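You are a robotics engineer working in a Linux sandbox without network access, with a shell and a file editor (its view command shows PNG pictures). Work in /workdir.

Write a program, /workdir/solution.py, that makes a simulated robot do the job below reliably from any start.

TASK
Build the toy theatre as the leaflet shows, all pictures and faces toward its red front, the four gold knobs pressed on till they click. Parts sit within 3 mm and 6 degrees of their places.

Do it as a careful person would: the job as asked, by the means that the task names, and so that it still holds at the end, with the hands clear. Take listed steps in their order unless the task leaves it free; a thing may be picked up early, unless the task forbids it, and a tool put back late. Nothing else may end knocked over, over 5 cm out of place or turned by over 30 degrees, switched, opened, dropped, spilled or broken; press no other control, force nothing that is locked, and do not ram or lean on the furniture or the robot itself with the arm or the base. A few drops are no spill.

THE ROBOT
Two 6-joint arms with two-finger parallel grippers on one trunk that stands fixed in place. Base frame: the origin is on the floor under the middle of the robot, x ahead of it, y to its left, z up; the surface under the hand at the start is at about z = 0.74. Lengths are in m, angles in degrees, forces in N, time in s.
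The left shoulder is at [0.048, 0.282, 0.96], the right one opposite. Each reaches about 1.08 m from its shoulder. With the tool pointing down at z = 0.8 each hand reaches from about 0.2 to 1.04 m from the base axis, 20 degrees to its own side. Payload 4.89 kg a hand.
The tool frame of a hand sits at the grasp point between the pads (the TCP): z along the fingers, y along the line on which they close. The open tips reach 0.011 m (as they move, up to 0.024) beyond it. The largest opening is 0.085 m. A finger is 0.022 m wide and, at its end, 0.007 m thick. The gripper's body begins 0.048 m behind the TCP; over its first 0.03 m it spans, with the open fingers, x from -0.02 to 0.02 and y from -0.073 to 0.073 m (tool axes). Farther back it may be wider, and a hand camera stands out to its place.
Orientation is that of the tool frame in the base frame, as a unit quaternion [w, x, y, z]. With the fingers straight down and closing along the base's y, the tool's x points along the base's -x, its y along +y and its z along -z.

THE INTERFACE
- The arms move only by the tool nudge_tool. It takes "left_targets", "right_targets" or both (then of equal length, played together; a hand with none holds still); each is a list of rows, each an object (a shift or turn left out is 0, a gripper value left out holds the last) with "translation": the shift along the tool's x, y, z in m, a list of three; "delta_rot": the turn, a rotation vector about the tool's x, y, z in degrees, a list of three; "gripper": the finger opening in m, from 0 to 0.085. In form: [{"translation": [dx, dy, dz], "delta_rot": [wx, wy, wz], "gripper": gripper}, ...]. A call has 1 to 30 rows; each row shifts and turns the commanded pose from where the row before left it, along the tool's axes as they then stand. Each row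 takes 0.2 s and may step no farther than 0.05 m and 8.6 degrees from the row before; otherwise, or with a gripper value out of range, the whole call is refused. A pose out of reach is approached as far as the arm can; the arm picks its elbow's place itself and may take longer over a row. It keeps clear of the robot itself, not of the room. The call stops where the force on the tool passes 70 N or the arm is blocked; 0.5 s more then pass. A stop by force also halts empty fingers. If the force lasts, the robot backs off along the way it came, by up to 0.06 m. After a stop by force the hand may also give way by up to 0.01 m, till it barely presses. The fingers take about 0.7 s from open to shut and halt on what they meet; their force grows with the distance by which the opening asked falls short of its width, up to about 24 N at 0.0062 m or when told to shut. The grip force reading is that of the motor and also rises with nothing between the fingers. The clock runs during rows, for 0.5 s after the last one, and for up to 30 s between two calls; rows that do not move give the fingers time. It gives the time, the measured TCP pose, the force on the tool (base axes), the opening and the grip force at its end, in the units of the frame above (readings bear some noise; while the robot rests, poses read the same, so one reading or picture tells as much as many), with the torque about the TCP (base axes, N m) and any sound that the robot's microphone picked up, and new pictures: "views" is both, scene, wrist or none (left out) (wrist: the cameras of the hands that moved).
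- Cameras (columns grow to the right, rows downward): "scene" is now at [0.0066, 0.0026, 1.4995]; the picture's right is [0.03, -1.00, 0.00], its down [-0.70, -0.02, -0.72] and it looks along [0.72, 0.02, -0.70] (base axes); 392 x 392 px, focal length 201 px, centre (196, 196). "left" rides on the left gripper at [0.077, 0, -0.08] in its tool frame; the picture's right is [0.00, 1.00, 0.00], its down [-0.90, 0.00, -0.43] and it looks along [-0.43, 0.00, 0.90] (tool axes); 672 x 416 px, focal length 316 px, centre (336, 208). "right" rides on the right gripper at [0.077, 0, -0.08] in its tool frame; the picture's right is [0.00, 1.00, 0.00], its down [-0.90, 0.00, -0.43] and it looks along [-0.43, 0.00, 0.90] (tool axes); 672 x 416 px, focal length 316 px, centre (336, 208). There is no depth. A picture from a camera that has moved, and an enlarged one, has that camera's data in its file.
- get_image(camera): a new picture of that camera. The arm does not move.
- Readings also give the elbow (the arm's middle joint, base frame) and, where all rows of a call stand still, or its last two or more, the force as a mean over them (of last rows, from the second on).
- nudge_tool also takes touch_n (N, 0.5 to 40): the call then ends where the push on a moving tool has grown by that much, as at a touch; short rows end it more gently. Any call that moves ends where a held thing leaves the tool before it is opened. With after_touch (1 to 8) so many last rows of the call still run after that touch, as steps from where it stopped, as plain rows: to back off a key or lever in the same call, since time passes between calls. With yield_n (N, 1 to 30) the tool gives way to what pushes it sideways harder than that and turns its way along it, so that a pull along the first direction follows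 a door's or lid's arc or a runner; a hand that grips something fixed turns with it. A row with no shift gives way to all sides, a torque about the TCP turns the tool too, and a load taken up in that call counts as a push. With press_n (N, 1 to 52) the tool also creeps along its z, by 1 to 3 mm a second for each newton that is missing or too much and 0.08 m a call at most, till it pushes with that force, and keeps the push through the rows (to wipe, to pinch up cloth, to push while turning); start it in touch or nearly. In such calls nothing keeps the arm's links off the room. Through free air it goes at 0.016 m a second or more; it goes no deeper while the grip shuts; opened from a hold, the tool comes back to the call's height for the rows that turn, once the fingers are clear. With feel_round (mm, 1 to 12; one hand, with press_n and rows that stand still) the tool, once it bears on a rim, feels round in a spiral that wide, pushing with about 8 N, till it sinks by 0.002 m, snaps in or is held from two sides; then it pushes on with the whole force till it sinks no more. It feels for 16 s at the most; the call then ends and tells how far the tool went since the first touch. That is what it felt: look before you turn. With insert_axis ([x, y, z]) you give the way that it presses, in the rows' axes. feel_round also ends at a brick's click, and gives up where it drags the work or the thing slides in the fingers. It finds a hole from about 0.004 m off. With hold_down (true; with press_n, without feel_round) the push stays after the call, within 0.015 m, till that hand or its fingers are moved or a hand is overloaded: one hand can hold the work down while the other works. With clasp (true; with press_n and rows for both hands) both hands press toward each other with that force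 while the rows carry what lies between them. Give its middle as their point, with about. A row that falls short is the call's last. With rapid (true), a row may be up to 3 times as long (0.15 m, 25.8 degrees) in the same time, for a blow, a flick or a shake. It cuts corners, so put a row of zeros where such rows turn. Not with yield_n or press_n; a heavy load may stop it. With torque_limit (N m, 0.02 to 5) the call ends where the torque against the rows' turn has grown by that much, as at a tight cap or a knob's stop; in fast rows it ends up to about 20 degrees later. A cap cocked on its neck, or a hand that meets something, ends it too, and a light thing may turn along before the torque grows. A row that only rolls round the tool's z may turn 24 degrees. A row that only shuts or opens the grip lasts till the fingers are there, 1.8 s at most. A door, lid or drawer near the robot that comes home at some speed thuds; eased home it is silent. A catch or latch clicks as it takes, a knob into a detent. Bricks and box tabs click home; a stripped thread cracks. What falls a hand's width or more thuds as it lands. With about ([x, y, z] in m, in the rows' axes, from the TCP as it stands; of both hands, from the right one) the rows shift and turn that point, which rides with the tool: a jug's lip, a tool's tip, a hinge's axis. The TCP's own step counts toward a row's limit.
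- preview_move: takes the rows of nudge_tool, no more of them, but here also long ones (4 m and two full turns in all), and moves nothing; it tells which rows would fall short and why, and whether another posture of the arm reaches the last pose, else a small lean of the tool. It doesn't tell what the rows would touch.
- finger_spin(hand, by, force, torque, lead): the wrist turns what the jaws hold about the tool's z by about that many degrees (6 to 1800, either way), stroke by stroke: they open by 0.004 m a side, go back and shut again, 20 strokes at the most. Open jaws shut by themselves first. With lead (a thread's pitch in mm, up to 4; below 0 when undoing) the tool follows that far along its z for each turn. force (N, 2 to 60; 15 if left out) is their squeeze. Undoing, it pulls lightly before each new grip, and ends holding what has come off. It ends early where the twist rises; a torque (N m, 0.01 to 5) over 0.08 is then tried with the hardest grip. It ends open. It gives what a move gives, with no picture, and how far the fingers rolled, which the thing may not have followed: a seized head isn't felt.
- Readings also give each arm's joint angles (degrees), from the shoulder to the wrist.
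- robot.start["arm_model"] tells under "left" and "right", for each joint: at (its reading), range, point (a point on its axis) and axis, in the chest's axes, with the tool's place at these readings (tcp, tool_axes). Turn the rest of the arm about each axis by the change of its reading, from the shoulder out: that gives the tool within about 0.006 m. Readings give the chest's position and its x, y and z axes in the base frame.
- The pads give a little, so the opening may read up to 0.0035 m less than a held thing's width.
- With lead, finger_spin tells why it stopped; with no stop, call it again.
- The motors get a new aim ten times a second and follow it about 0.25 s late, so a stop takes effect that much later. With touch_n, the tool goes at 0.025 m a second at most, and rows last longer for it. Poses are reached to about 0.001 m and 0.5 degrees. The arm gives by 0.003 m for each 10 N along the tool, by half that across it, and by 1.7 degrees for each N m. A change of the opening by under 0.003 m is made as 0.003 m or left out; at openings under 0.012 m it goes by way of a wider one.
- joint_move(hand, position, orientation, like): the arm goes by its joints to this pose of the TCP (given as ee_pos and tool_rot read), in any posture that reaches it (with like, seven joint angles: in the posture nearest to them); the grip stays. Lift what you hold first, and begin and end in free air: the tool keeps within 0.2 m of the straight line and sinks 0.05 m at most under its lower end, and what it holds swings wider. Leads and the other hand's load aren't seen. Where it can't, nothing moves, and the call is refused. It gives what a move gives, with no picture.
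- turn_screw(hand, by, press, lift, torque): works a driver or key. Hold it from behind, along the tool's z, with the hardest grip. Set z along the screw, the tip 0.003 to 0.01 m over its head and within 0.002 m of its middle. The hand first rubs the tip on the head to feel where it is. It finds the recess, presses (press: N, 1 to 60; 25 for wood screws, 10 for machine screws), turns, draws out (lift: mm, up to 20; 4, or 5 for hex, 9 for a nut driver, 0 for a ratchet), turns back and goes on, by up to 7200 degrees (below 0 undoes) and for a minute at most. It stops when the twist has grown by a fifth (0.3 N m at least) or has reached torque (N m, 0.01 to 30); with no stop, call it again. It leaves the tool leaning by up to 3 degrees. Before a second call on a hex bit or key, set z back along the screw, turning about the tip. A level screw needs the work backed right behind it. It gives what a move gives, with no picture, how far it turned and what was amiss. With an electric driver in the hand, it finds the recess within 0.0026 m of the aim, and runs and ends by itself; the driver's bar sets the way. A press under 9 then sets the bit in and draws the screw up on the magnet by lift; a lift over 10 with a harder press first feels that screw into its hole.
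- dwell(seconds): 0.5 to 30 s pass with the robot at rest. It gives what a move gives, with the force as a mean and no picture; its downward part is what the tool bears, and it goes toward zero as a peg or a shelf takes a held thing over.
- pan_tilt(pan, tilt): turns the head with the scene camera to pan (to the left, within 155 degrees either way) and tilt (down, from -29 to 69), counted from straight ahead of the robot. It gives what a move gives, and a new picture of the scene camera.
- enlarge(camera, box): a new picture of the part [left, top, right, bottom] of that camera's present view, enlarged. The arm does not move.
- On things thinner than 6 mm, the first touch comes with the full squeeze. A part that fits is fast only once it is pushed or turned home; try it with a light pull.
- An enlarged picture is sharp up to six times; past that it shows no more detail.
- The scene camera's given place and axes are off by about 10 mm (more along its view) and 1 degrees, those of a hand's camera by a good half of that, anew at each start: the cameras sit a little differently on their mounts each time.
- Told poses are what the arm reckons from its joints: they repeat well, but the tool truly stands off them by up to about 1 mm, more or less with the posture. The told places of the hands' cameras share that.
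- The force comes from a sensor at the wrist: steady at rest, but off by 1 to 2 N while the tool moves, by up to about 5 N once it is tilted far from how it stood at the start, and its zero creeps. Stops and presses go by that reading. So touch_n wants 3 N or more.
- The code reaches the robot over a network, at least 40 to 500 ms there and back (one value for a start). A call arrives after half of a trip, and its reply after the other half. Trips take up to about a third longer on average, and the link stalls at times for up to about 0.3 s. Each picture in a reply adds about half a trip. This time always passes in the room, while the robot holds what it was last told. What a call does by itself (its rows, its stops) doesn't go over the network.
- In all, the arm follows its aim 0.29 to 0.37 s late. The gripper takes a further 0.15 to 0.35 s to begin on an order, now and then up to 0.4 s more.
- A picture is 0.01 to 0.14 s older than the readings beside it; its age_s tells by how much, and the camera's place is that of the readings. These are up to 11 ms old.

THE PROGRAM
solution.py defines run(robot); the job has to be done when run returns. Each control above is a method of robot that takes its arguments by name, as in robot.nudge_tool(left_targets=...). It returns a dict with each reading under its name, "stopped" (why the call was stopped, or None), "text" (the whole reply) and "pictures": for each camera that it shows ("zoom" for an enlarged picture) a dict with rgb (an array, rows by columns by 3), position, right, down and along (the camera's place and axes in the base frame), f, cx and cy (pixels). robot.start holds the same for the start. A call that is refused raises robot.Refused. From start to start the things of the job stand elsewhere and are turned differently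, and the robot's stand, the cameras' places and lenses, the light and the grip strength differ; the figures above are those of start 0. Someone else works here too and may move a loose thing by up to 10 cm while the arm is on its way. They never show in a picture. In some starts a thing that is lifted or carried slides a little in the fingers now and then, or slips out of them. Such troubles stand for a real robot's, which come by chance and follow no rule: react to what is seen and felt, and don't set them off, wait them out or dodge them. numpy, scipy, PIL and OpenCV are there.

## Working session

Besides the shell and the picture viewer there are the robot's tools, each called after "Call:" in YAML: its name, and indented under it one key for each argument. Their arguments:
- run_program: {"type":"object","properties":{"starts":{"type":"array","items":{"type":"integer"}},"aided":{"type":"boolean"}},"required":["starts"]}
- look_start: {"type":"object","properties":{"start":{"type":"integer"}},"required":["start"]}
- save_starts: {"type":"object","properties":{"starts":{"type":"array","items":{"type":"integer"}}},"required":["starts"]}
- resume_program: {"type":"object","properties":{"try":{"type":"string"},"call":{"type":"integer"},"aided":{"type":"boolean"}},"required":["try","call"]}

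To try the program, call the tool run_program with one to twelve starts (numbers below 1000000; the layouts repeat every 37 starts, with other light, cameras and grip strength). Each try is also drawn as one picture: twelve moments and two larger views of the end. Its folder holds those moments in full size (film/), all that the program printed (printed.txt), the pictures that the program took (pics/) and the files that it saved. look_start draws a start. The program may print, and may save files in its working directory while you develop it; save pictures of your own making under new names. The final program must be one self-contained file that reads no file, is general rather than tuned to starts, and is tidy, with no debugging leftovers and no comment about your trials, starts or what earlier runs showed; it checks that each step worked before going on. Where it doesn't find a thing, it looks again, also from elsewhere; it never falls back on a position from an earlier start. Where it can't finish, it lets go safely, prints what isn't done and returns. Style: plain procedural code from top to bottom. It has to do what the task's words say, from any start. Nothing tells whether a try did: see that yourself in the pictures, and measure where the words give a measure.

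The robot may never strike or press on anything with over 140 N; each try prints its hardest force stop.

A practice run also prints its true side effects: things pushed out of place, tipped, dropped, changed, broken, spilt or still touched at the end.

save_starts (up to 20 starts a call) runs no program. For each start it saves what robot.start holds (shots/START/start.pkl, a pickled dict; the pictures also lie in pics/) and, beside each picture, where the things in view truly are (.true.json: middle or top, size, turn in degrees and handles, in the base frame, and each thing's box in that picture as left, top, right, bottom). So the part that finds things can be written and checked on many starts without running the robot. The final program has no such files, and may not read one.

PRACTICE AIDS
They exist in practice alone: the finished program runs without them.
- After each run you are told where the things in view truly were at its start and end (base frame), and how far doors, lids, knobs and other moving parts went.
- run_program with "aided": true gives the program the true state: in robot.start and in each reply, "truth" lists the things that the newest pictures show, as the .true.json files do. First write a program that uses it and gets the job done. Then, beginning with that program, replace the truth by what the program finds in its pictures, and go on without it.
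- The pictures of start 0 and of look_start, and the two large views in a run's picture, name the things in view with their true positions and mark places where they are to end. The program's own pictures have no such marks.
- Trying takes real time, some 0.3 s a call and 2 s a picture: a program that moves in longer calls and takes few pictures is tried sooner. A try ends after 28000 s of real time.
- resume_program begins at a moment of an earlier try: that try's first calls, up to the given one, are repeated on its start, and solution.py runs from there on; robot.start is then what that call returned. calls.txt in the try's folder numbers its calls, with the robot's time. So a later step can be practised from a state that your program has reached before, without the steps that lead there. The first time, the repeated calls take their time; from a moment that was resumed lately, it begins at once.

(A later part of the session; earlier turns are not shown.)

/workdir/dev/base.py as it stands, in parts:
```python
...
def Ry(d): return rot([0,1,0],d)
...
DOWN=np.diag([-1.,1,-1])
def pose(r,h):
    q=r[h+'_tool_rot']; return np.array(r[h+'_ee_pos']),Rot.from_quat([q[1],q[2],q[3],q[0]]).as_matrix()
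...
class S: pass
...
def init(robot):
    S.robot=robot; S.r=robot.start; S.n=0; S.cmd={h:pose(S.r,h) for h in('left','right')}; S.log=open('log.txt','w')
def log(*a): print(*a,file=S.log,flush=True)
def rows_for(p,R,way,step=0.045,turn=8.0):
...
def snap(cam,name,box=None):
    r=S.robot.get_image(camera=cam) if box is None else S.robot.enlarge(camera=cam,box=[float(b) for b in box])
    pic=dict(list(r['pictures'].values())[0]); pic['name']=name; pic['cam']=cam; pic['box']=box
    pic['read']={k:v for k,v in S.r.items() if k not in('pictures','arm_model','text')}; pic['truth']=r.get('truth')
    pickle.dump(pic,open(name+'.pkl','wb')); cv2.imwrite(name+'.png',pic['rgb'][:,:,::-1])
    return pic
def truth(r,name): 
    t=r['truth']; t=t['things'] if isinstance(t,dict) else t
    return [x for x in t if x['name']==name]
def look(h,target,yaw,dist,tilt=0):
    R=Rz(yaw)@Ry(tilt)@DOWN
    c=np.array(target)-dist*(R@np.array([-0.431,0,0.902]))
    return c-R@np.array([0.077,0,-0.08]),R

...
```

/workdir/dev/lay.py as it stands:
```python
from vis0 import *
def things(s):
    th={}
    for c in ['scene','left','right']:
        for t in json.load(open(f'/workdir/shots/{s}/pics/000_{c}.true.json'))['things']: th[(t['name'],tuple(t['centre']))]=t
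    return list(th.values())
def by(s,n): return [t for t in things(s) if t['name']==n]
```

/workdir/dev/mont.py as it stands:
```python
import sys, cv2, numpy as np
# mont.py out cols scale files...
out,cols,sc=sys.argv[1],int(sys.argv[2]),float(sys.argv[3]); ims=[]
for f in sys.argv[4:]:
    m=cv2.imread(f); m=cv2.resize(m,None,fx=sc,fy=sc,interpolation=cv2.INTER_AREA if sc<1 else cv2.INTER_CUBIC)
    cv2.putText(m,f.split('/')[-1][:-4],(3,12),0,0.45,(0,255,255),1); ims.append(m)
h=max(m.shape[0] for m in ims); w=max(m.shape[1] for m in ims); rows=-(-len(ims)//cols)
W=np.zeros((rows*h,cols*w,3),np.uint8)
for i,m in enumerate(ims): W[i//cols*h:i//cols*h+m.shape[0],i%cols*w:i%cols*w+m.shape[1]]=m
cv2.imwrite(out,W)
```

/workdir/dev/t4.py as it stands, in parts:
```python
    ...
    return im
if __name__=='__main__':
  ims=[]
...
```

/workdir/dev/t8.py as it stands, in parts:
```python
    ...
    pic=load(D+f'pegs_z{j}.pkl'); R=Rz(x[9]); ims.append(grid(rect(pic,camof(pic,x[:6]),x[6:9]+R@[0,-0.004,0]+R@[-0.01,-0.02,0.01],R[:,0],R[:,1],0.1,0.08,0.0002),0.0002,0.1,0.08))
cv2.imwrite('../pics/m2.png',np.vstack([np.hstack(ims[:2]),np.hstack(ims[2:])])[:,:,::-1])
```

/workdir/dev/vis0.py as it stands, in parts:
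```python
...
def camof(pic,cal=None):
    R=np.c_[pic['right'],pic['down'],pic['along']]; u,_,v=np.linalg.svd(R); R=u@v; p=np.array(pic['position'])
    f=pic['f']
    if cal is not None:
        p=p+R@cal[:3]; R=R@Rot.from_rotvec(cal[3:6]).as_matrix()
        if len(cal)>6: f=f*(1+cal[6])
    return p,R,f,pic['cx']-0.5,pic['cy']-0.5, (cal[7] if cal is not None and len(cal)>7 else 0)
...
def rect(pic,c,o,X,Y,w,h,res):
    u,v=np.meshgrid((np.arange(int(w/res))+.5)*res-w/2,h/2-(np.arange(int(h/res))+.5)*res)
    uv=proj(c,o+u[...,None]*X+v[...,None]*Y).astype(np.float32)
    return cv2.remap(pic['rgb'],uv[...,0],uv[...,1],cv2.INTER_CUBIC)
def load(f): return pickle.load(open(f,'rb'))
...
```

```bash
cd /workdir/runs/011_start0; cut -c1-150 log.txt; python ../../dev/mont.py ../../pics/m.png 3 0.75 post_z0.png post_z1.png post_own.png doll_z0.png doll_f0.png doll_end.png apple_z0.png apple_z1.png apple_own.png
```

```text
post
t=7.0 right grip 0.0 -> 0.014 24.1 F [0.3, 0.0, -0.1] M [0.0, 0.02, 0.02] None
  post from [-2.2 -1.5  2.2] to [-2.  -1.6 -1.2] F [0.1, -0.2, 0.2] M [0.0, -0.01, 0.01] stop
  post from [-2.3 -1.6  1.9] to [-1.6 -1.5 -1.2] F [0.1, -0.4, 0.0] M [0.04, 0.01, 0.02] stop
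  post from [-1.7 -0.4  1.8] to [-1.6 -0.3 -1.3] F [0.1, -0.2, 0.3] M [0.02, 0.03, -0.01] stop
  post from [-2.6  1.4  1.8] to [-2.4  1.4 -0.9] F [0.2, -0.5, 0.8] M [0.05, 0.0, -0.01] stop
  post from [-1.3  1.6  1.9] to [-1.6  1.5 -5.3] F [0.6, 0.0, -0.2] M [-0.03, 0.05, 0.02] IN
  post from [-1.4 -1.7  1.9] to [-1.4 -1.3 -1.1] F [-0.1, 0.0, -0.4] M [0.01, -0.05, 0.02] stop
  post from [-0.3 -1.5  1.9] to [-0.5 -1.2 -1. ] F [0.3, -0.1, -0.4] M [-0.01, 0.02, 0.01] stop
  post from [-1.6  0.7  1.7] to [-0.8 -0.  -1.1] F [0.1, -0.3, 0.4] M [0.02, 0.03, 0.01] stop
  post from [-1.7  1.   2.1] to [-1.2  1.2 -4.7] F [0.5, -0.1, -0.5] M [0.01, 0.05, 0.01] IN
  post from [-1.3  2.1  1.5] to [-0.9  2.2 -2. ] F [0.0, -0.1, -0.4] M [-0.02, 0.01, 0.0] stop
  post from [-0.6 -1.2  2.3] to [-0.5 -1.8 -1.2] F [0.3, 0.3, 0.3] M [-0.06, 0.06, 0.0] stop
  post from [ 0.6 -0.7  1.7] to [ 0.5 -0.4 -1.1] F [0.0, 0.1, -0.1] M [-0.05, -0.04, 0.0] stop
  post from [-0.4 -0.5  1.9] to [-0.6 -0.5 -1.2] F [0.3, -0.1, -0.5] M [-0.01, 0.02, 0.0] stop
  post from [0.3 1.4 1.6] to [ 0.3  1.6 -1. ] F [0.3, 0.2, -0.3] M [-0.04, 0.03, 0.0] stop
  post from [0.2 1.5 1.7] to [ 0.4  1.4 -1.2] F [0.4, 0.0, -0.2] M [-0.01, 0.03, 0.01] stop
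  post from [ 1.2 -1.6  1.8] to [ 1.3 -1.7 -1.2] F [0.2, 0.3, -0.5] M [-0.06, -0.01, 0.01] stop
  post from [ 1.1 -1.6  1.8] to [ 1.4 -1.2 -1.1] F [0.5, -0.1, -0.2] M [-0.01, 0.06, 0.01] stop
  post from [1.2 0.4 1.8] to [ 1.3  0.6 -1.2] F [-0.1, 0.1, 0.0] M [-0.04, -0.03, -0.01] stop
  post from [1.2 0.7 1.9] to [ 1.   0.7 -1. ] F [-0.3, -0.2, -0.4] M [0.01, -0.06, 0.0] stop
  post from [0.8 1.6 1.8] to [ 0.9  1.9 -1.2] F [0.0, -0.1, -0.7] M [0.02, -0.01, 0.02] stop
  post from [ 2.  -1.3  1.8] to [ 1.9 -1.3 -1.1] F [0.6, 0.2, -0.4] M [-0.04, 0.06, 0.02] stop
  post from [ 2.  -1.2  1.8] to [ 1.9 -1.3 -1.4] F [-0.4, -0.1, -0.1] M [0.02, -0.06, 0.01] stop
  post from [ 1.8 -0.3  1.7] to [ 2.1 -0.2 -1.2] F [0.3, -0.2, -0.3] M [0.0, 0.02, 0.01] stop
  post from [1.9 0.6 1.6] to [ 2.1  0.8 -1.1] F [0.3, -0.3, -0.3] M [0.06, 0.01, 0.01] stop
  post from [2.  1.9 1.7] to [ 2.   1.8 -1.1] F [-0.4, -0.3, -0.7] M [0.03, -0.04, 0.0] stop
   seat dt 1.8 d [-0.   0.2 -1.1] F [-0.2, 0.1, 0.0] M [-0.03, -0.02, 0.01] w 0.014 stopped in row 6 (right hand): the force on the tool changed by as
t=144.3 right grip 0.03 -> 0.0296 0.1 F [-0.1, 0.0, -0.4] M [0.0, -0.02, 0.01] None
doll
t=152.3 right grip 0.0 -> 0.0236 24.4 F [-0.1, 0.1, -0.2] M [-0.02, -0.02, 0.02] None
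  doll from [ 0.  -0.3  2.1] to [-0.3 -0.1 -3.1] F [-0.7, 0.0, -0.1] M [0.04, -0.05, 0.02] stop
  doll from [-2.5  0.6  1.9] to [-2.5  0.4 -3.3] F [0.2, -0.5, 0.4] M [0.03, -0.07, 0.03] stop
  doll from [-2.1  0.3  1.9] to [-2.   0.3 -4.8] F [0.5, -0.1, -0.7] M [-0.01, -0.03, 0.02] IN
  doll from [-1.1 -0.7  1.8] to [-1.1  0.2 -4.7] F [0.4, 0.3, -0.8] M [-0.04, 0.04, 0.02] IN
  doll from [ 0.9 -0.9  1.7] to [ 1.  -1.  -1.7] F [0.3, 0.2, -0.4] M [-0.02, 0.02, 0.01] stop
  doll from [1.9 0.  2. ] to [ 2.   0.  -1.8] F [0.6, 0.1, -0.1] M [0.02, 0.05, 0.0] stop
  doll from [3.9 0.2 2.1] to [ 3.8  0.  -1.8] F [0.3, 0.0, -0.3] M [0.01, 0.02, 0.01] stop
  doll from [-0.6 -2.2  2.2] to [-0.9 -2.1 -1.8] F [0.0, 0.2, 0.6] M [-0.03, 0.01, 0.02] stop
  doll from [ 0.2 -2.5  1.2] to [ 0.3 -2.3 -1.5] F [0.2, 0.6, 0.2] M [-0.07, 0.02, 0.02] stop
  doll from [ 0.4 -1.3  2.5] to [-0.1 -0.3 -2.6] F [-0.3, 0.2, -0.3] M [0.01, 0.05, 0.0] stop
  doll from [-0.1  0.8  2.5] to [-0.6  0.5 -3.6] F [-0.4, 0.1, -0.4] M [-0.03, -0.01, 0.02] stop
  doll from [0.4 2.4 2.2] to [ 0.3  2.5 -1.5] F [0.5, 0.5, 0.2] M [-0.07, 0.06, 0.0] stop
  doll from [0.4 2.5 2. ] to [ 0.4  3.7 -1.8] F [0.2, 0.2, 0.1] M [-0.01, 0.02, 0.02] stop
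   seat dt 2.4 d [-1.1 -0.4 -4.3] F [-0.3, 0.4, -0.7] M [-0.01, -0.02, 0.01] w 0.0236 stopped in row 9 (right hand): the force on the tool changed by 
t=238.5 right grip 0.04 -> 0.0404 0.1 F [0.2, 0.0, -0.6] M [-0.01, 0.04, 0.0] None
apple
t=251.2 left grip 0.0 -> 0.004 19.4 F [1.0, 0.5, -0.4] M [-0.09, 0.11, 0.02] None
  apple from [-3.1  0.2  2.4] to [-3.1  0.4 -0.6] F [0.6, 0.0, 0.5] M [0.01, 0.06, 0.03] stop
  apple from [-2.2 -0.9  2.2] to [-2.1 -0.6 -2.3] F [0.1, -1.3, 0.5] M [-0.06, -0.02, 0.0] stop
  apple from [-1.1  0.2  1.6] to [-0.9 -0.2 -1.9] F [0.8, -0.9, 0.3] M [0.0, 0.07, -0.01] stop
  apple from [ 0.6 -0.1  2.2] to [ 0.7  0.  -0.5] F [0.6, -0.1, 0.2] M [0.01, 0.02, -0.02] stop
  apple from [0.6 0.  2.5] to [ 0.7 -0.2 -0.5] F [0.6, -0.2, 0.9] M [0.05, 0.06, -0.01] stop
  apple from [1.8 0.  2.4] to [ 1.7 -0.1 -0.6] F [0.1, 0.4, 1.0] M [-0.08, -0.01, -0.01] stop
  apple from [ 3.6 -0.1  2.2] to [ 3.5 -0.3 -0.4] F [0.6, 0.0, 0.5] M [0.01, 0.06, -0.01] stop
  apple from [-0.3 -3.3  2.3] to [-0.4 -3.4 -0.4] F [0.1, -0.2, 0.3] M [0.02, -0.01, 0.0] stop
  apple from [-0.4 -1.5  2.2] to [-0.5 -1.6 -0.7] F [0.0, -0.4, -0.1] M [0.05, -0.04, 0.01] stop
  apple from [ 0.5 -1.4  2.1] to [ 0.4 -1.7 -0.7] F [0.1, -0.1, 0.3] M [0.0, 0.0, 0.0] stop
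  apple from [0.4 1.2 2.1] to [ 0.4  1.5 -0.6] F [0.7, 0.1, -0.2] M [-0.01, 0.05, 0.0] stop
  apple from [-0.8  1.4  2.2] to [-0.6  1.5 -0.6] F [0.3, 0.1, -0.2] M [0.0, 0.02, -0.01] stop
  apple from [-0.5  2.4  1.9] to [ 0.2  2.3 -0.8] F [0.3, -0.3, 0.2] M [0.04, 0.06, 0.0] stop
   seat dt 1.7 d [-1.   0.1 -1.4] F [0.2, -0.2, 0.4] M [-0.01, 0.05, -0.01] w 0.004 stopped in row 6 (left hand): the force on the tool changed by as 
t=329.3 left grip 0.02 -> 0.02 0.0 F [0.6, -0.1, -0.6] M [0.0, 0.07, 0.0] None
castle
t=336.6 left grip 0.0 -> 0.004 20.6 F [-0.1, 0.5, -0.5] M [-0.06, 0.19, 0.04] None
  castle from [-2.8  0.3  1.6] to [-2.7  0.5  0.3] F [0.7, -0.4, -0.1] M [-0.03, 0.08, 0.02] stop
  castle from [-1.9 -0.4  1.8] to [-1.7 -0.5 -5.7] F [0.1, 0.3, -0.9] M [-0.05, 0.01, 0.02] IN
  castle from [-1.9  0.3  2.1] to [-1.1  0.  -2. ] F [0.1, 0.1, -0.7] M [-0.01, 0.0, -0.01] stop
  castle from [-0.2  0.   2.1] to [-0.1 -0.2  0.5] F [0.7, 0.4, 0.7] M [-0.02, 0.12, -0.01] stop
  castle from [0.9 0.8 2.6] to [0.6 1.  0.4] F [0.2, 0.5, 0.0] M [-0.07, 0.05, 0.0] stop
  castle from [ 1.8 -0.3  2.2] to [ 2.  -0.6  0.3] F [0.4, 0.2, 0.5] M [-0.02, 0.07, -0.01] stop
  castle from [3.6 0.4 2.2] to [3.6 0.2 0.3] F [0.0, -0.1, 0.8] M [-0.01, 0.06, 0.0] stop
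   seat dt 2.0 d [-0.6  0.  -2.4] F [0.9, 0.2, -0.6] M [-0.01, 0.1, 0.01] w 0.004 stopped in row 7 (left hand): the force on the tool changed by as mu
t=375.0 left grip 0.02 -> 0.02 0.0 F [0.6, 0.5, 0.1] M [-0.07, 0.08, 0.01] None
[]
```

View /workdir/pics/m.png

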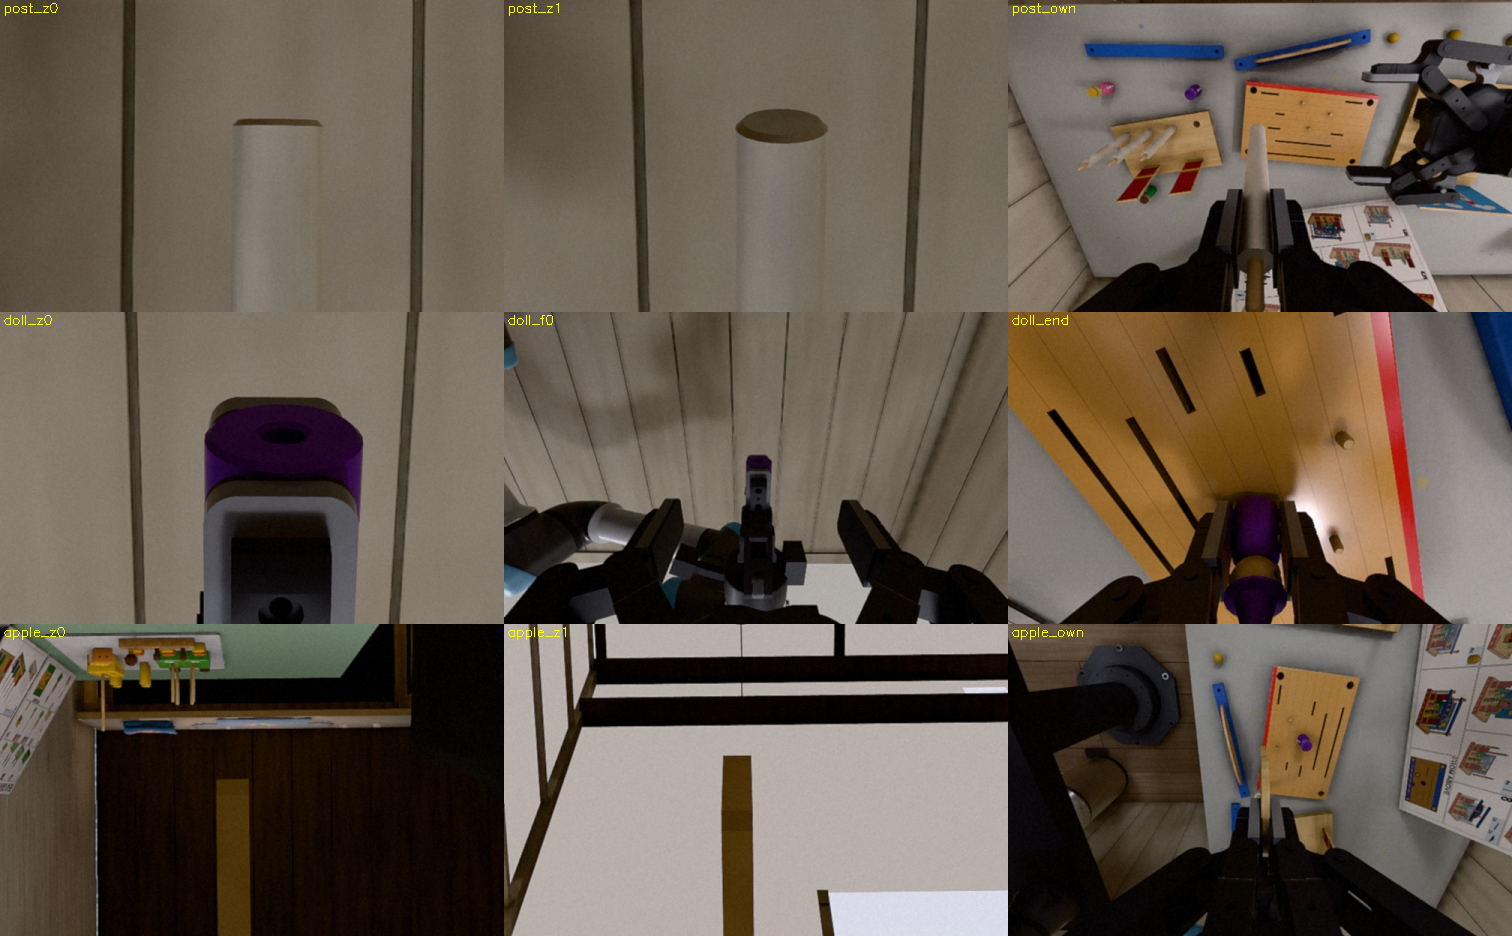

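```bash
cd /workdir/dev; python - <<'E'
from lay import *
print(sorted({t['foot_top_z'][0] for s in range(20) for t in things(s)}))
for s in range(20):
    r=pickle.load(open(f'/workdir/shots/{s}/start.pkl','rb')); print(s,r['left_ee_pos'],r['right_ee_pos'],r['left_tool_rot'],r['pictures']['left']['f'],r['pictures']['right']['f'],r['pictures']['scene']['f'], r['pictures']['left']['rgb'].shape)
print(r.keys(), r['pictures']['left'].keys())
E
cat > e9.py <<'E'
def keep(r,cam,name):
    pic=dict(r['pictures'][cam]); pic['name']=name; pic['cam']=cam; pic['truth']=r.get('truth')
    pic['read']={k:v for k,v in S.r.items() if k not in('pictures','arm_model','text','truth')}
    pickle.dump(pic,open(name+'.pkl','wb')); return pic
def both(ways,**kw):
    rows={h:rows_for(*S.cmd[h],w) for h,w in ways.items()}; n=max(map(len,rows.values()))
    for h in rows: rows[h]+=[{}]*(n-len(rows[h]))
    for i in range(0,n,30):
        S.r=S.robot.nudge_tool(**{h+'_targets':rows[h][i:i+30] for h in rows},**(kw if i+30>=n else {}))
        if S.r['stopped']: log('STOP',S.r['stopped'])
    for h in ways:
        S.cmd[h]=(pose(S.r,h)[0],ways[h][-1][1]); log(h,((S.cmd[h][0]-ways[h][-1][0])*1e3).round(1))
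    return S.r
def run(robot):
    init(robot); H=(('left',1),('right',-1))
    st=truth(robot.start,'theatre stage')[0]; c=np.array(st['centre']); c[2]=0.766
    for k,(x,y,tilt) in enumerate([(0.42,0.27,15),(0.66,0.27,10)]):
        r=both({h:[(np.r_[S.cmd[h][0][:2],1.13],S.cmd[h][1]),(np.array([x,s*y,1.13]),Ry(tilt)@DOWN)] for h,s in H},views='wrist')
        for h,s in H: keep(r,h,f'sv{k}_{h}')
    park={h:(np.array([0.45,s*0.33,1.13]),DOWN) for h,s in H}
    for h,s in H:
        o='left' if h=='right' else 'right'
        both({o:[park[o]]})
        for k,(yaw,tilt,d) in enumerate([(-s*30,0,0.36),(-s*100,5,0.33),(s*50,-5,0.33),(-s*30,-25,0.33)]):
            r=both({h:[look(h,c,yaw,d,tilt)]},views='wrist'); keep(r,h,f'cal{k}_{h}')
    both({h:[(np.array([0.35,s*0.42,1.15]),DOWN)] for h,s in H})
    p=robot.start['pictures']['scene']; S.pic['scene']=p
    snap('scene','scene',[p['cx']-0.62*p['f'],p['cy']-0.62*p['f'],p['cx']+0.62*p['f'],p['cy']+0.62*p['f']])
E
cat base.py e9.py > ../solution.py
```

```text
[0.74, 0.746]
0 [0.5877, 0.2406, 1.0656] [0.5123, -0.3406, 1.0703] [0.0, 0.0, 1.0, 0.0] 316.3 316.3 200.6 (416, 672, 3)
1 [0.6645, 0.2971, 1.0144] [0.5695, -0.2424, 1.0412] [0.0, 0.0, 1.0, 0.0] 316.3 316.3 183.2 (416, 672, 3)
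2 [0.574, 0.2335, 1.0228] [0.6534, -0.3881, 1.0747] [-0.001, 0.0, 1.0, 0.0] 316.3 316.3 202.6 (416, 672, 3)
3 [0.5185, 0.2127, 1.064] [0.6556, -0.4189, 1.0894] [0.0, 0.0, 1.0, 0.0] 316.3 316.3 164.0 (416, 672, 3)
4 [0.5277, 0.1897, 1.0566] [0.5933, -0.3289, 1.0748] [0.0, 0.0, 1.0, 0.0] 316.3 316.3 172.2 (416, 672, 3)
5 [0.696, 0.3235, 1.0415] [0.2969, -0.5211, 1.0003] [0.0, 0.0, 1.0, 0.0] 316.3 316.3 192.2 (416, 672, 3)
6 [0.5294, 0.185, 1.0871] [0.5738, -0.2853, 1.0165] [0.0, -0.001, 1.0, 0.0] 316.3 316.3 185.9 (416, 672, 3)
7 [0.6666, 0.1979, 1.0109] [0.6174, -0.3102, 1.0301] [0.0, 0.0, 1.0, 0.0] 316.3 316.3 164.9 (416, 672, 3)
8 [0.5589, 0.2058, 0.9928] [0.5809, -0.2244, 1.0484] [0.0, 0.0, 1.0, 0.0] 316.3 316.3 186.0 (416, 672, 3)
9 [0.5397, 0.152, 1.0366] [0.532, -0.3402, 1.0798] [0.0, -0.002, 1.0, -0.002] 316.3 316.3 148.3 (416, 672, 3)
10 [0.5829, 0.2182, 1.0901] [0.5569, -0.3176, 1.0232] [0.0, -0.003, 1.0, -0.001] 316.3 316.3 194.5 (416, 672, 3)
11 [0.5704, 0.2291, 1.0145] [0.5129, -0.2263, 1.0763] [0.0, 0.0, 1.0, 0.0] 316.3 316.3 180.6 (416, 672, 3)
12 [0.6235, 0.2579, 1.0563] [0.6283, -0.2456, 0.9983] [0.0, -0.001, 1.0, 0.0] 316.3 316.3 178.9 (416, 672, 3)
13 [0.656, 0.2253, 1.0167] [0.6193, -0.4198, 1.0626] [0.0, 0.002, 1.0, 0.002] 316.3 316.3 195.1 (416, 672, 3)
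14 [0.5511, 0.1001, 1.0677] [0.5054, -0.3377, 0.9833] [0.0, 0.001, 1.0, 0.0] 316.3 316.3 187.2 (416, 672, 3)
15 [0.6706, 0.2815, 0.9912] [0.5428, -0.3122, 1.054] [0.001, 0.0, 1.0, 0.0] 316.3 316.3 171.3 (416, 672, 3)
16 [0.6223, 0.2694, 1.0775] [0.5974, -0.2459, 1.0187] [0.001, -0.001, 1.0, 0.0] 316.3 316.3 157.9 (416, 672, 3)
17 [0.5618, 0.234, 1.0279] [0.6911, -0.35, 1.0598] [0.0, -0.001, 1.0, 0.0] 316.3 316.3 150.3 (416, 672, 3)
18 [0.6707, 0.1613, 1.0128] [0.6635, -0.3379, 1.0834] [0.0, 0.0, 1.0, 0.0] 316.3 316.3 181.0 (416, 672, 3)
19 [0.5913, 0.186, 1.0449] [0.5309, -0.3738, 1.0424] [0.0, 0.0, 1.0, 0.0] 316.3 316.3 156.9 (416, 672, 3)
dict_keys(['stopped', 'text', 'time_s', 'left_ee_pos', 'left_tool_rot', 'left_contact_force', 'left_moment', 'left_gripper_width', 'left_gripper_force', 'left_joint angles', 'left_elbow', 'right_ee_pos', 'right_tool_rot', 'right_contact_force', 'right_moment', 'right_gripper_width', 'right_gripper_force', 'right_joint angles', 'right_elbow', 'chest position', 'chest axes', 'head pan, tilt', 'pictures', 'arm_model']) dict_keys(['position', 'right', 'down', 'along', 'f', 'cx', 'cy', 'age_s', 'rgb'])
```

Call:
run_program:
  starts: [2,6,12,16]
  aided: true

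```text
start 2: the program ran to its end; ended at 32 s after 14 calls; force stops 0; side effects: none; picture: runs/012_start2/film.png
truly, at the start (base frame, m): theatre stage middle [0.893, 0.047, 0.758], turned 94.0 degrees; toadstool flat middle [0.768, 0.33, 0.774], turned -97.0 degrees; hill flat middle [0.833, 0.322, 0.773], turned -97.0 degrees; fir tree flat middle [0.906, 0.364, 0.801], turned -97.0 degrees; apple tree flat middle [0.893, 0.264, 0.8], turned -97.0 degrees; castle backdrop middle [0.974, 0.305, 0.808], turned -97.0 degrees; curtain flat middle [1.001, -0.232, 0.812], turned -95.0 degrees; curtain flat middle [0.993, -0.332, 0.812], turned -95.0 degrees; peg doll middle [0.763, -0.276, 0.767], turned -8.0 degrees; peg doll middle [0.829, -0.33, 0.772], turned 101.0 degrees; peg doll middle [0.906, -0.136, 0.766], turned -29.0 degrees; theatre post middle [0.92, -0.2, 0.827], turned -95.0 degrees; theatre post middle [0.916, -0.25, 0.827], turned -95.0 degrees; theatre post middle [0.912, -0.3, 0.827], turned -95.0 degrees; theatre post middle [0.907, -0.35, 0.827], turned -95.0 degrees; star gable middle [0.718, -0.017, 0.766], turned 65.0 degrees
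truly, at the end (base frame, m): theatre stage middle [0.893, 0.047, 0.758], turned 94.0 degrees; toadstool flat middle [0.768, 0.33, 0.774], turned -97.0 degrees; hill flat middle [0.833, 0.322, 0.773], turned -97.0 degrees; fir tree flat middle [0.906, 0.364, 0.801], turned -97.0 degrees; apple tree flat middle [0.893, 0.264, 0.8], turned -97.0 degrees; castle backdrop middle [0.974, 0.305, 0.808], turned -97.0 degrees; curtain flat middle [1.001, -0.232, 0.812], turned -95.0 degrees; curtain flat middle [0.993, -0.332, 0.812], turned -95.0 degrees; peg doll middle [0.763, -0.276, 0.767], turned -8.0 degrees; peg doll middle [0.829, -0.33, 0.772], turned 101.0 degrees; peg doll middle [0.906, -0.136, 0.766], turned -29.0 degrees; theatre post middle [0.92, -0.2, 0.827], turned -95.0 degrees; theatre post middle [0.916, -0.25, 0.827], turned -95.0 degrees; theatre post middle [0.912, -0.3, 0.827], turned -95.0 degrees; theatre post middle [0.907, -0.35, 0.827], turned -95.0 degrees; star gable middle [0.718, -0.017, 0.766], turned 65.0 degrees

start 6: the program ran to its end; ended at 37 s after 14 calls; force stops 0; side effects: none; picture: runs/012_start6/film.png
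truly, at the start (base frame, m): theatre stage middle [0.552, 0.009, 0.758], turned -83.0 degrees; toadstool flat middle [0.431, 0.343, 0.774], turned -97.0 degrees; hill flat middle [0.496, 0.335, 0.773], turned -97.0 degrees; fir tree flat middle [0.569, 0.376, 0.801], turned -97.0 degrees; apple tree flat middle [0.556, 0.277, 0.8], turned -97.0 degrees; castle backdrop middle [0.637, 0.317, 0.808], turned -97.0 degrees; curtain flat middle [0.558, -0.232, 0.812], turned -90.0 degrees; curtain flat middle [0.559, -0.332, 0.812], turned -90.0 degrees; peg doll middle [0.765, -0.346, 0.767], turned -17.0 degrees; peg doll middle [0.351, -0.437, 0.772], turned -32.0 degrees; peg doll middle [0.373, -0.29, 0.766], turned -48.0 degrees; theatre post middle [0.475, -0.208, 0.827], turned -90.0 degrees; theatre post middle [0.475, -0.258, 0.827], turned -90.0 degrees; theatre post middle [0.475, -0.308, 0.827], turned -90.0 degrees; theatre post middle [0.476, -0.358, 0.827], turned -90.0 degrees; star gable middle [0.386, 0.032, 0.766], turned -91.0 degrees
truly, at the end (base frame, m): theatre stage middle [0.552, 0.009, 0.758], turned -83.0 degrees; toadstool flat middle [0.431, 0.343, 0.774], turned -97.0 degrees; hill flat middle [0.496, 0.335, 0.773], turned -97.0 degrees; fir tree flat middle [0.569, 0.376, 0.801], turned -97.0 degrees; apple tree flat middle [0.556, 0.277, 0.8], turned -97.0 degrees; castle backdrop middle [0.637, 0.317, 0.808], turned -97.0 degrees; curtain flat middle [0.558, -0.232, 0.812], turned -90.0 degrees; curtain flat middle [0.559, -0.332, 0.812], turned -90.0 degrees; peg doll middle [0.765, -0.346, 0.767], turned -17.0 degrees; peg doll middle [0.351, -0.437, 0.772], turned -32.0 degrees; peg doll middle [0.373, -0.29, 0.766], turned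 -48.0 degrees; theatre post middle [0.475, -0.208, 0.827], turned -90.0 degrees; theatre post middle [0.475, -0.258, 0.827], turned -90.0 degrees; theatre post middle [0.475, -0.308, 0.827], turned -90.0 degrees; theatre post middle [0.476, -0.358, 0.827], turned -90.0 degrees; star gable middle [0.386, 0.032, 0.766], turned -91.0 degrees

start 12: the program ran to its end; ended at 32 s after 14 calls; force stops 0; side effects: none; picture: runs/012_start12/film.png
truly, at the start (base frame, m): theatre stage middle [0.853, 0.015, 0.758], turned -121.0 degrees; toadstool flat middle [0.722, 0.338, 0.774], turned -96.0 degrees; hill flat middle [0.787, 0.331, 0.773], turned -96.0 degrees; fir tree flat middle [0.86, 0.373, 0.801], turned -96.0 degrees; apple tree flat middle [0.848, 0.274, 0.8], turned -96.0 degrees; castle backdrop middle [0.928, 0.315, 0.808], turned -96.0 degrees; curtain flat middle [0.927, -0.217, 0.812], turned -84.0 degrees; curtain flat middle [0.938, -0.316, 0.812], turned -84.0 degrees; peg doll middle [1.051, -0.287, 0.767], turned -174.0 degrees; peg doll middle [0.623, -0.087, 0.772], turned -166.0 degrees; peg doll middle [0.749, -0.353, 0.766], turned 114.0 degrees; theatre post middle [0.841, -0.201, 0.827], turned -84.0 degrees; theatre post middle [0.847, -0.251, 0.827], turned -84.0 degrees; theatre post middle [0.852, -0.3, 0.827], turned -84.0 degrees; theatre post middle [0.857, -0.35, 0.827], turned -84.0 degrees; star gable middle [0.671, 0.047, 0.766], turned -92.0 degrees
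truly, at the end (base frame, m): theatre stage middle [0.853, 0.015, 0.758], turned -121.0 degrees; toadstool flat middle [0.722, 0.338, 0.774], turned -96.0 degrees; hill flat middle [0.787, 0.331, 0.773], turned -96.0 degrees; fir tree flat middle [0.86, 0.373, 0.801], turned -96.0 degrees; apple tree flat middle [0.848, 0.274, 0.8], turned -96.0 degrees; castle backdrop middle [0.928, 0.315, 0.808], turned -96.0 degrees; curtain flat middle [0.927, -0.217, 0.812], turned -84.0 degrees; curtain flat middle [0.938, -0.316, 0.812], turned -84.0 degrees; peg doll middle [1.051, -0.287, 0.767], turned -174.0 degrees; peg doll middle [0.623, -0.087, 0.772], turned -166.0 degrees; peg doll middle [0.749, -0.353, 0.766], turned 114.0 degrees; theatre post middle [0.841, -0.201, 0.827], turned -84.0 degrees; theatre post middle [0.847, -0.251, 0.827], turned -84.0 degrees; theatre post middle [0.852, -0.3, 0.827], turned -84.0 degrees; theatre post middle [0.857, -0.35, 0.827], turned -84.0 degrees; star gable middle [0.671, 0.047, 0.766], turned -92.0 degrees

start 16: the program ran to its end; ended at 29 s after 14 calls; force stops 0; side effects: none; picture: runs/012_start16/film.png
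truly, at the start (base frame, m): theatre stage middle [0.884, -0.049, 0.758], turned -4.0 degrees; toadstool flat middle [0.784, 0.291, 0.774], turned -103.0 degrees; hill flat middle [0.847, 0.276, 0.773], turned -103.0 degrees; fir tree flat middle [0.924, 0.309, 0.801], turned -103.0 degrees; apple tree flat middle [0.901, 0.212, 0.8], turned -103.0 degrees; castle backdrop middle [0.985, 0.243, 0.808], turned -103.0 degrees; curtain flat middle [0.989, -0.217, 0.812], turned -78.0 degrees; curtain flat middle [1.01, -0.315, 0.812], turned -78.0 degrees; peg doll middle [0.897, 0.071, 0.767], turned 95.0 degrees; peg doll middle [1.029, -0.444, 0.772], turned 109.0 degrees; peg doll middle [0.778, -0.18, 0.766], turned -40.0 degrees; theatre post middle [0.902, -0.211, 0.827], turned -78.0 degrees; theatre post middle [0.913, -0.26, 0.827], turned -78.0 degrees; theatre post middle [0.923, -0.308, 0.827], turned -78.0 degrees; theatre post middle [0.934, -0.357, 0.827], turned -78.0 degrees; star gable middle [0.689, -0.21, 0.766], turned 90.0 degrees
truly, at the end (base frame, m): theatre stage middle [0.884, -0.049, 0.758], turned -4.0 degrees; toadstool flat middle [0.784, 0.291, 0.774], turned -103.0 degrees; hill flat middle [0.847, 0.276, 0.773], turned -103.0 degrees; fir tree flat middle [0.924, 0.309, 0.801], turned -103.0 degrees; apple tree flat middle [0.901, 0.212, 0.8], turned -103.0 degrees; castle backdrop middle [0.985, 0.243, 0.808], turned -103.0 degrees; curtain flat middle [0.989, -0.217, 0.812], turned -78.0 degrees; curtain flat middle [1.01, -0.315, 0.812], turned -78.0 degrees; peg doll middle [0.897, 0.071, 0.767], turned 95.0 degrees; peg doll middle [0.778, -0.18, 0.766], turned -40.0 degrees; theatre post middle [0.902, -0.211, 0.827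], turned -78.0 degrees; theatre post middle [0.913, -0.26, 0.827], turned -78.0 degrees; theatre post middle [0.923, -0.308, 0.827], turned -78.0 degrees; theatre post middle [0.934, -0.357, 0.827], turned -78.0 degrees; star gable middle [0.689, -0.21, 0.766], turned 90.0 degrees; back bar middle [0.782, -0.405, 0.745], turned -78.0 degrees
```

```bash
cd /workdir/runs; ls -d 01*; for d in 01[2-5]*; do echo $d; cat $d/log.txt | tr '\n' ';' | cut -c1-700; echo; done
```

```text
010_start0
011_start0
012_start12
012_start16
012_start2
012_start6
012_start12
left [ 0.  -0.1 -0.2];right [-0.2  0.   0.2];left [ 0.2 -0.2 -0.1];right [ 0.6 -0.4  0.2];right [-0.2  0.  -0.6];left [-0.  -0.4 -0.4];left [-1.9  0.7  0.1];left [ 1.5 -0.5  0.6];left [ 0.1  0.1 -0.5];left [-0.2  0.1 -0.2];right [-0.4  0.2 -0.9];right [-21.    1.5   5.9];right [ 38.3 -94.4  15.4];right [128.   27.3  46.9];left [ 0.5 -0.6 -0.2];right [488.  214.9 -32.9];

012_start16
left [-0.5  0.2 -0.7];right [-0.4  0.2  0. ];left [0.8 0.4 1.1];right [-0.1  0.4  0.3];right [ 0.1 -0.5 -0.4];left [-0.5 -0.1 -0.6];left [-71.2  -5.7  19.3];left [ -6.2 103.1  29.2];left [87.  43.4  1.9];left [ 441.2 -134.6 -136.3];right [ 0.5 -0.8  0.3];right [-21.6   0.5   5.4];right [ 38.1 -91.2  13.9];right [124.3  34.9  47.5];left [ 544.9 -214.3 -158. ];right [ 516.2  298.3 -139.7];

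012_start2
left [-0.6 -0.4 -0.4];right [-0.7  0.  -0.8];left [0.6 0.5 0.6];right [ 0.7 -0.1  0.8];right [-0.8 -0.3 -0.2];left [-0.1  0.9  0.4];left [-31.5  -1.4   8.4];left [30.4 99.4 17. ];left [115.3 -26.8  51. ];left [334.9  21.7  92.2];right [-2.5 -1.7  0.2];right [-75.1   3.3  21.2];right [ -10.3 -106.3   30.7];right [ 78.5 -41.5   1.4];left [344.9  85.1  94. ];right [ 547.8  210.6 -158.2];

012_start6
left [0.4 0.1 0.3];right [-0.2 -0.3  0.3];left [-0.3  0.  -0.8];right [ 0.9 -0.5 -0.6];right [-1.4  0.2  0. ];left [-0.4 -0.1  1. ];left [ 0.2 -0.  -0.8];left [1.  0.2 0.9];left [-1.  -0.2  0.3];left [ 0.3  0.  -1.2];right [ 0.4  0.6 -0.4];right [ 0.8 -0.6  0.8];right [-0.5 -0.  -0.4];right [-0.  -0.3  0.4];left [ 0.  -0.1 -0.4];right [ 0.1  0.7 -0.1];
```

```bash
cd /workdir/dev; cat > pm.py <<'E'
import sys, cv2, numpy as np, pickle
out,cols,sc=sys.argv[1],int(sys.argv[2]),float(sys.argv[3]); ims=[]
for f in sys.argv[4:]:
    m=np.ascontiguousarray(pickle.load(open(f,'rb'))['rgb'][:,:,::-1]) if f.endswith('pkl') else cv2.imread(f)
    m=cv2.resize(m,None,fx=sc,fy=sc,interpolation=cv2.INTER_AREA if sc<1 else cv2.INTER_CUBIC)
    cv2.putText(m,'/'.join(f.split('/')[-2:])[:-4],(3,12),0,0.45,(0,255,255),1); ims.append(m)
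h=max(m.shape[0] for m in ims); w=max(m.shape[1] for m in ims); rows=-(-len(ims)//cols)
W=np.zeros((rows*h,cols*w,3),np.uint8)
for i,m in enumerate(ims): W[i//cols*h:i//cols*h+m.shape[0],i%cols*w:i%cols*w+m.shape[1]]=m
cv2.imwrite(out,W)
E
python pm.py ../pics/m.png 2 1 ../runs/012_start16/sv{0,1}_{left,right}.pkl ../runs/012_start6/sv{0,1}_{left,right}.pkl
```

```text
(no output)
```

View /workdir/pics/m.png

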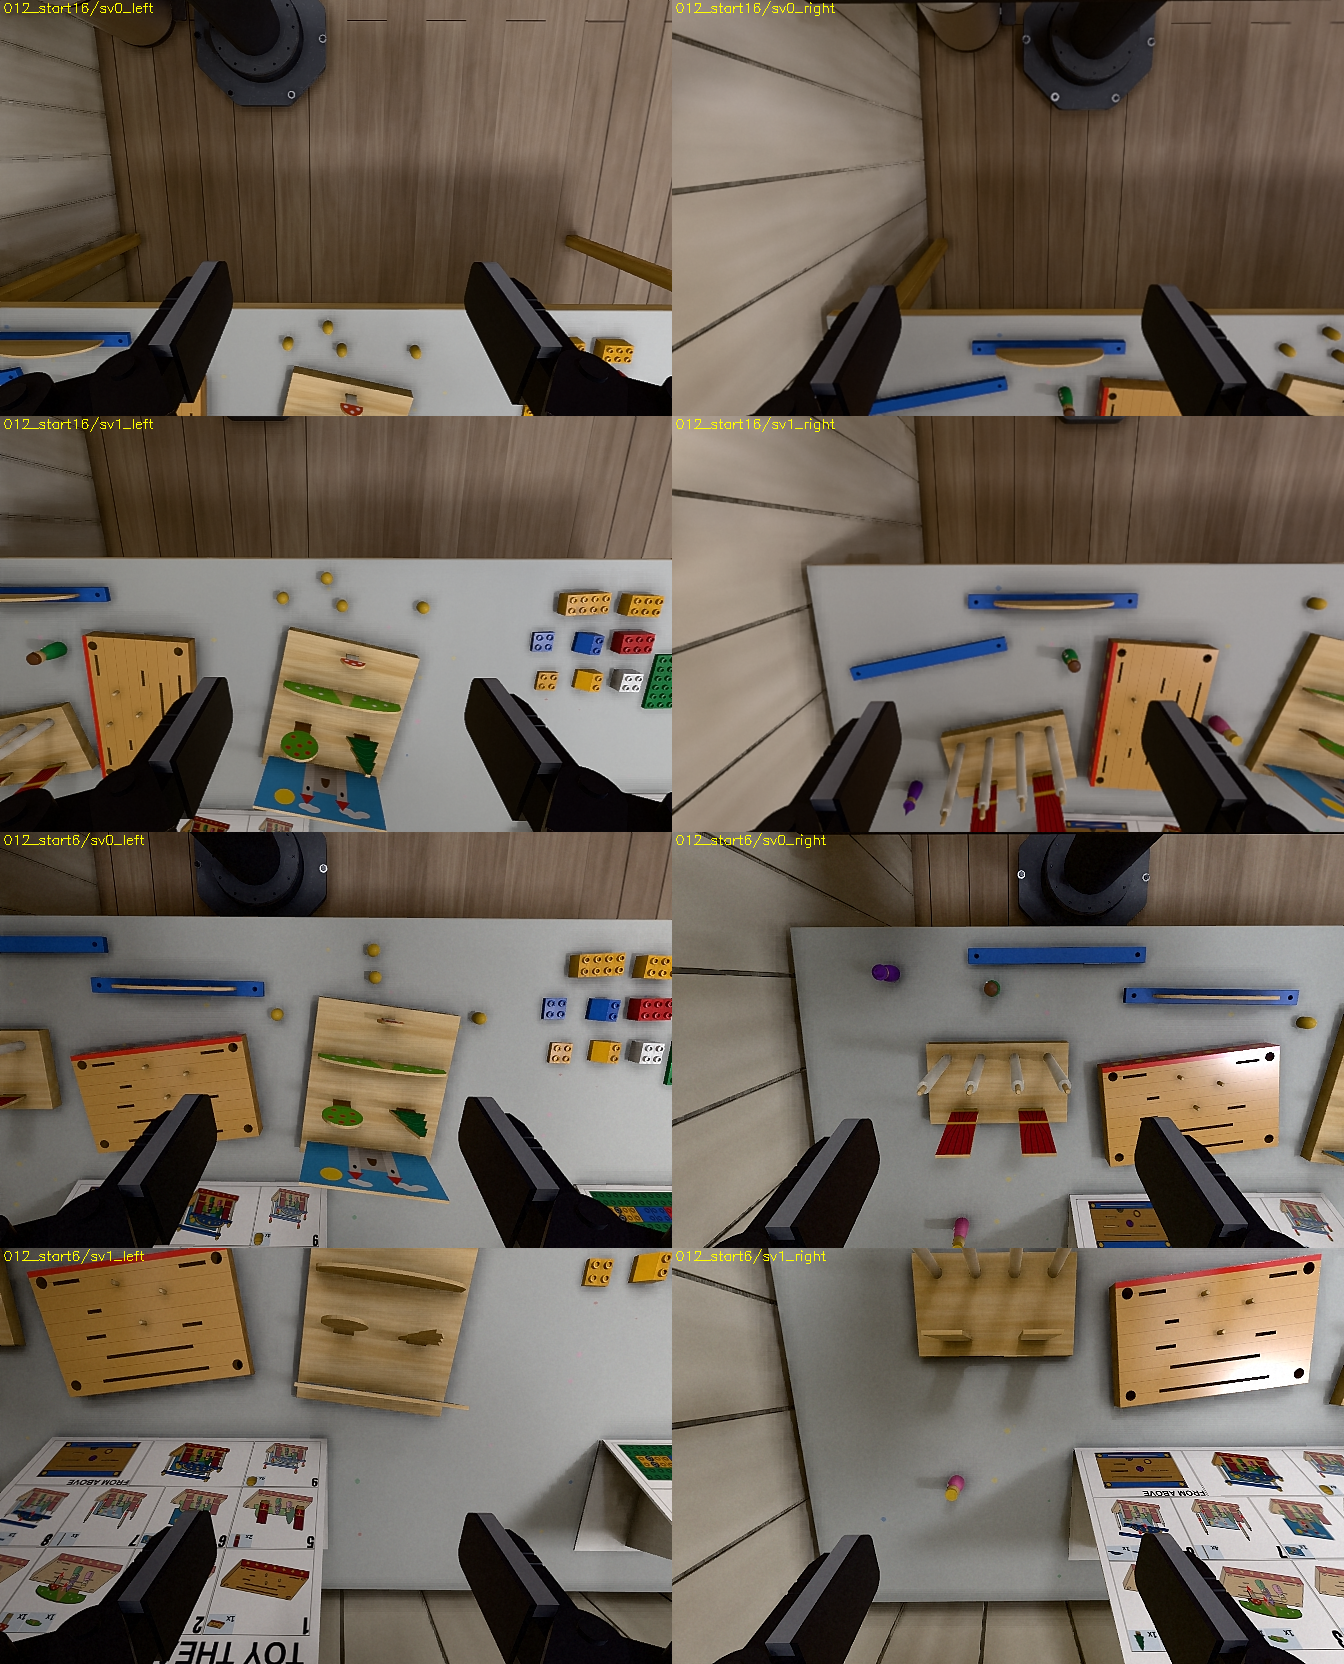

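```bash
cd /workdir/dev; cat > t10.py <<'E'
from vis0 import *
def gridded(pic,c,o,X,Y,w,h,res,step=0.05):
    im=rect(pic,c,o,X,Y,w,h,res).copy()
    for k in np.arange(-20,21):
        u=int((w/2+k*step)/res); v=int((h/2-k*step)/res)
        ov=im.copy(); cv2.line(ov,(u,0),(u,im.shape[0]),(0,255,255),1); cv2.line(ov,(0,v),(im.shape[1],v),(0,255,255),1); im=cv2.addWeighted(im,.7,ov,.3,0)
        cv2.putText(im,'%d'%round(k*step*1000),(u+2,10),0,0.35,(255,255,0),1); cv2.putText(im,'%d'%round(k*step*1000),(2,v-2),0,0.35,(255,255,0),1)
    return im
if __name__=='__main__':
    p=load('../runs/012_start6/scene.pkl'); c=camof(p)
    a=gridded(p,c,np.array([0.6,0,0.74]),np.array([0,-1,0.]),np.array([1,0,0.]),1.4,0.8,0.001)
    p2=load('../runs/012_start6/sv1_left.pkl'); b=gridded(p2,camof(p2),np.array([0.6,0,0.74]),np.array([0,-1,0.]),np.array([1,0,0.]),1.4,0.8,0.001)
    cv2.imwrite('../pics/m.png',np.vstack([a,b])[:,:,::-1])
    cv2.imwrite('../pics/m2.png',cv2.resize(p['rgb'],None,fx=2,fy=2)[:,:,::-1])
E
python t10.py
```

```text
(no output)
```

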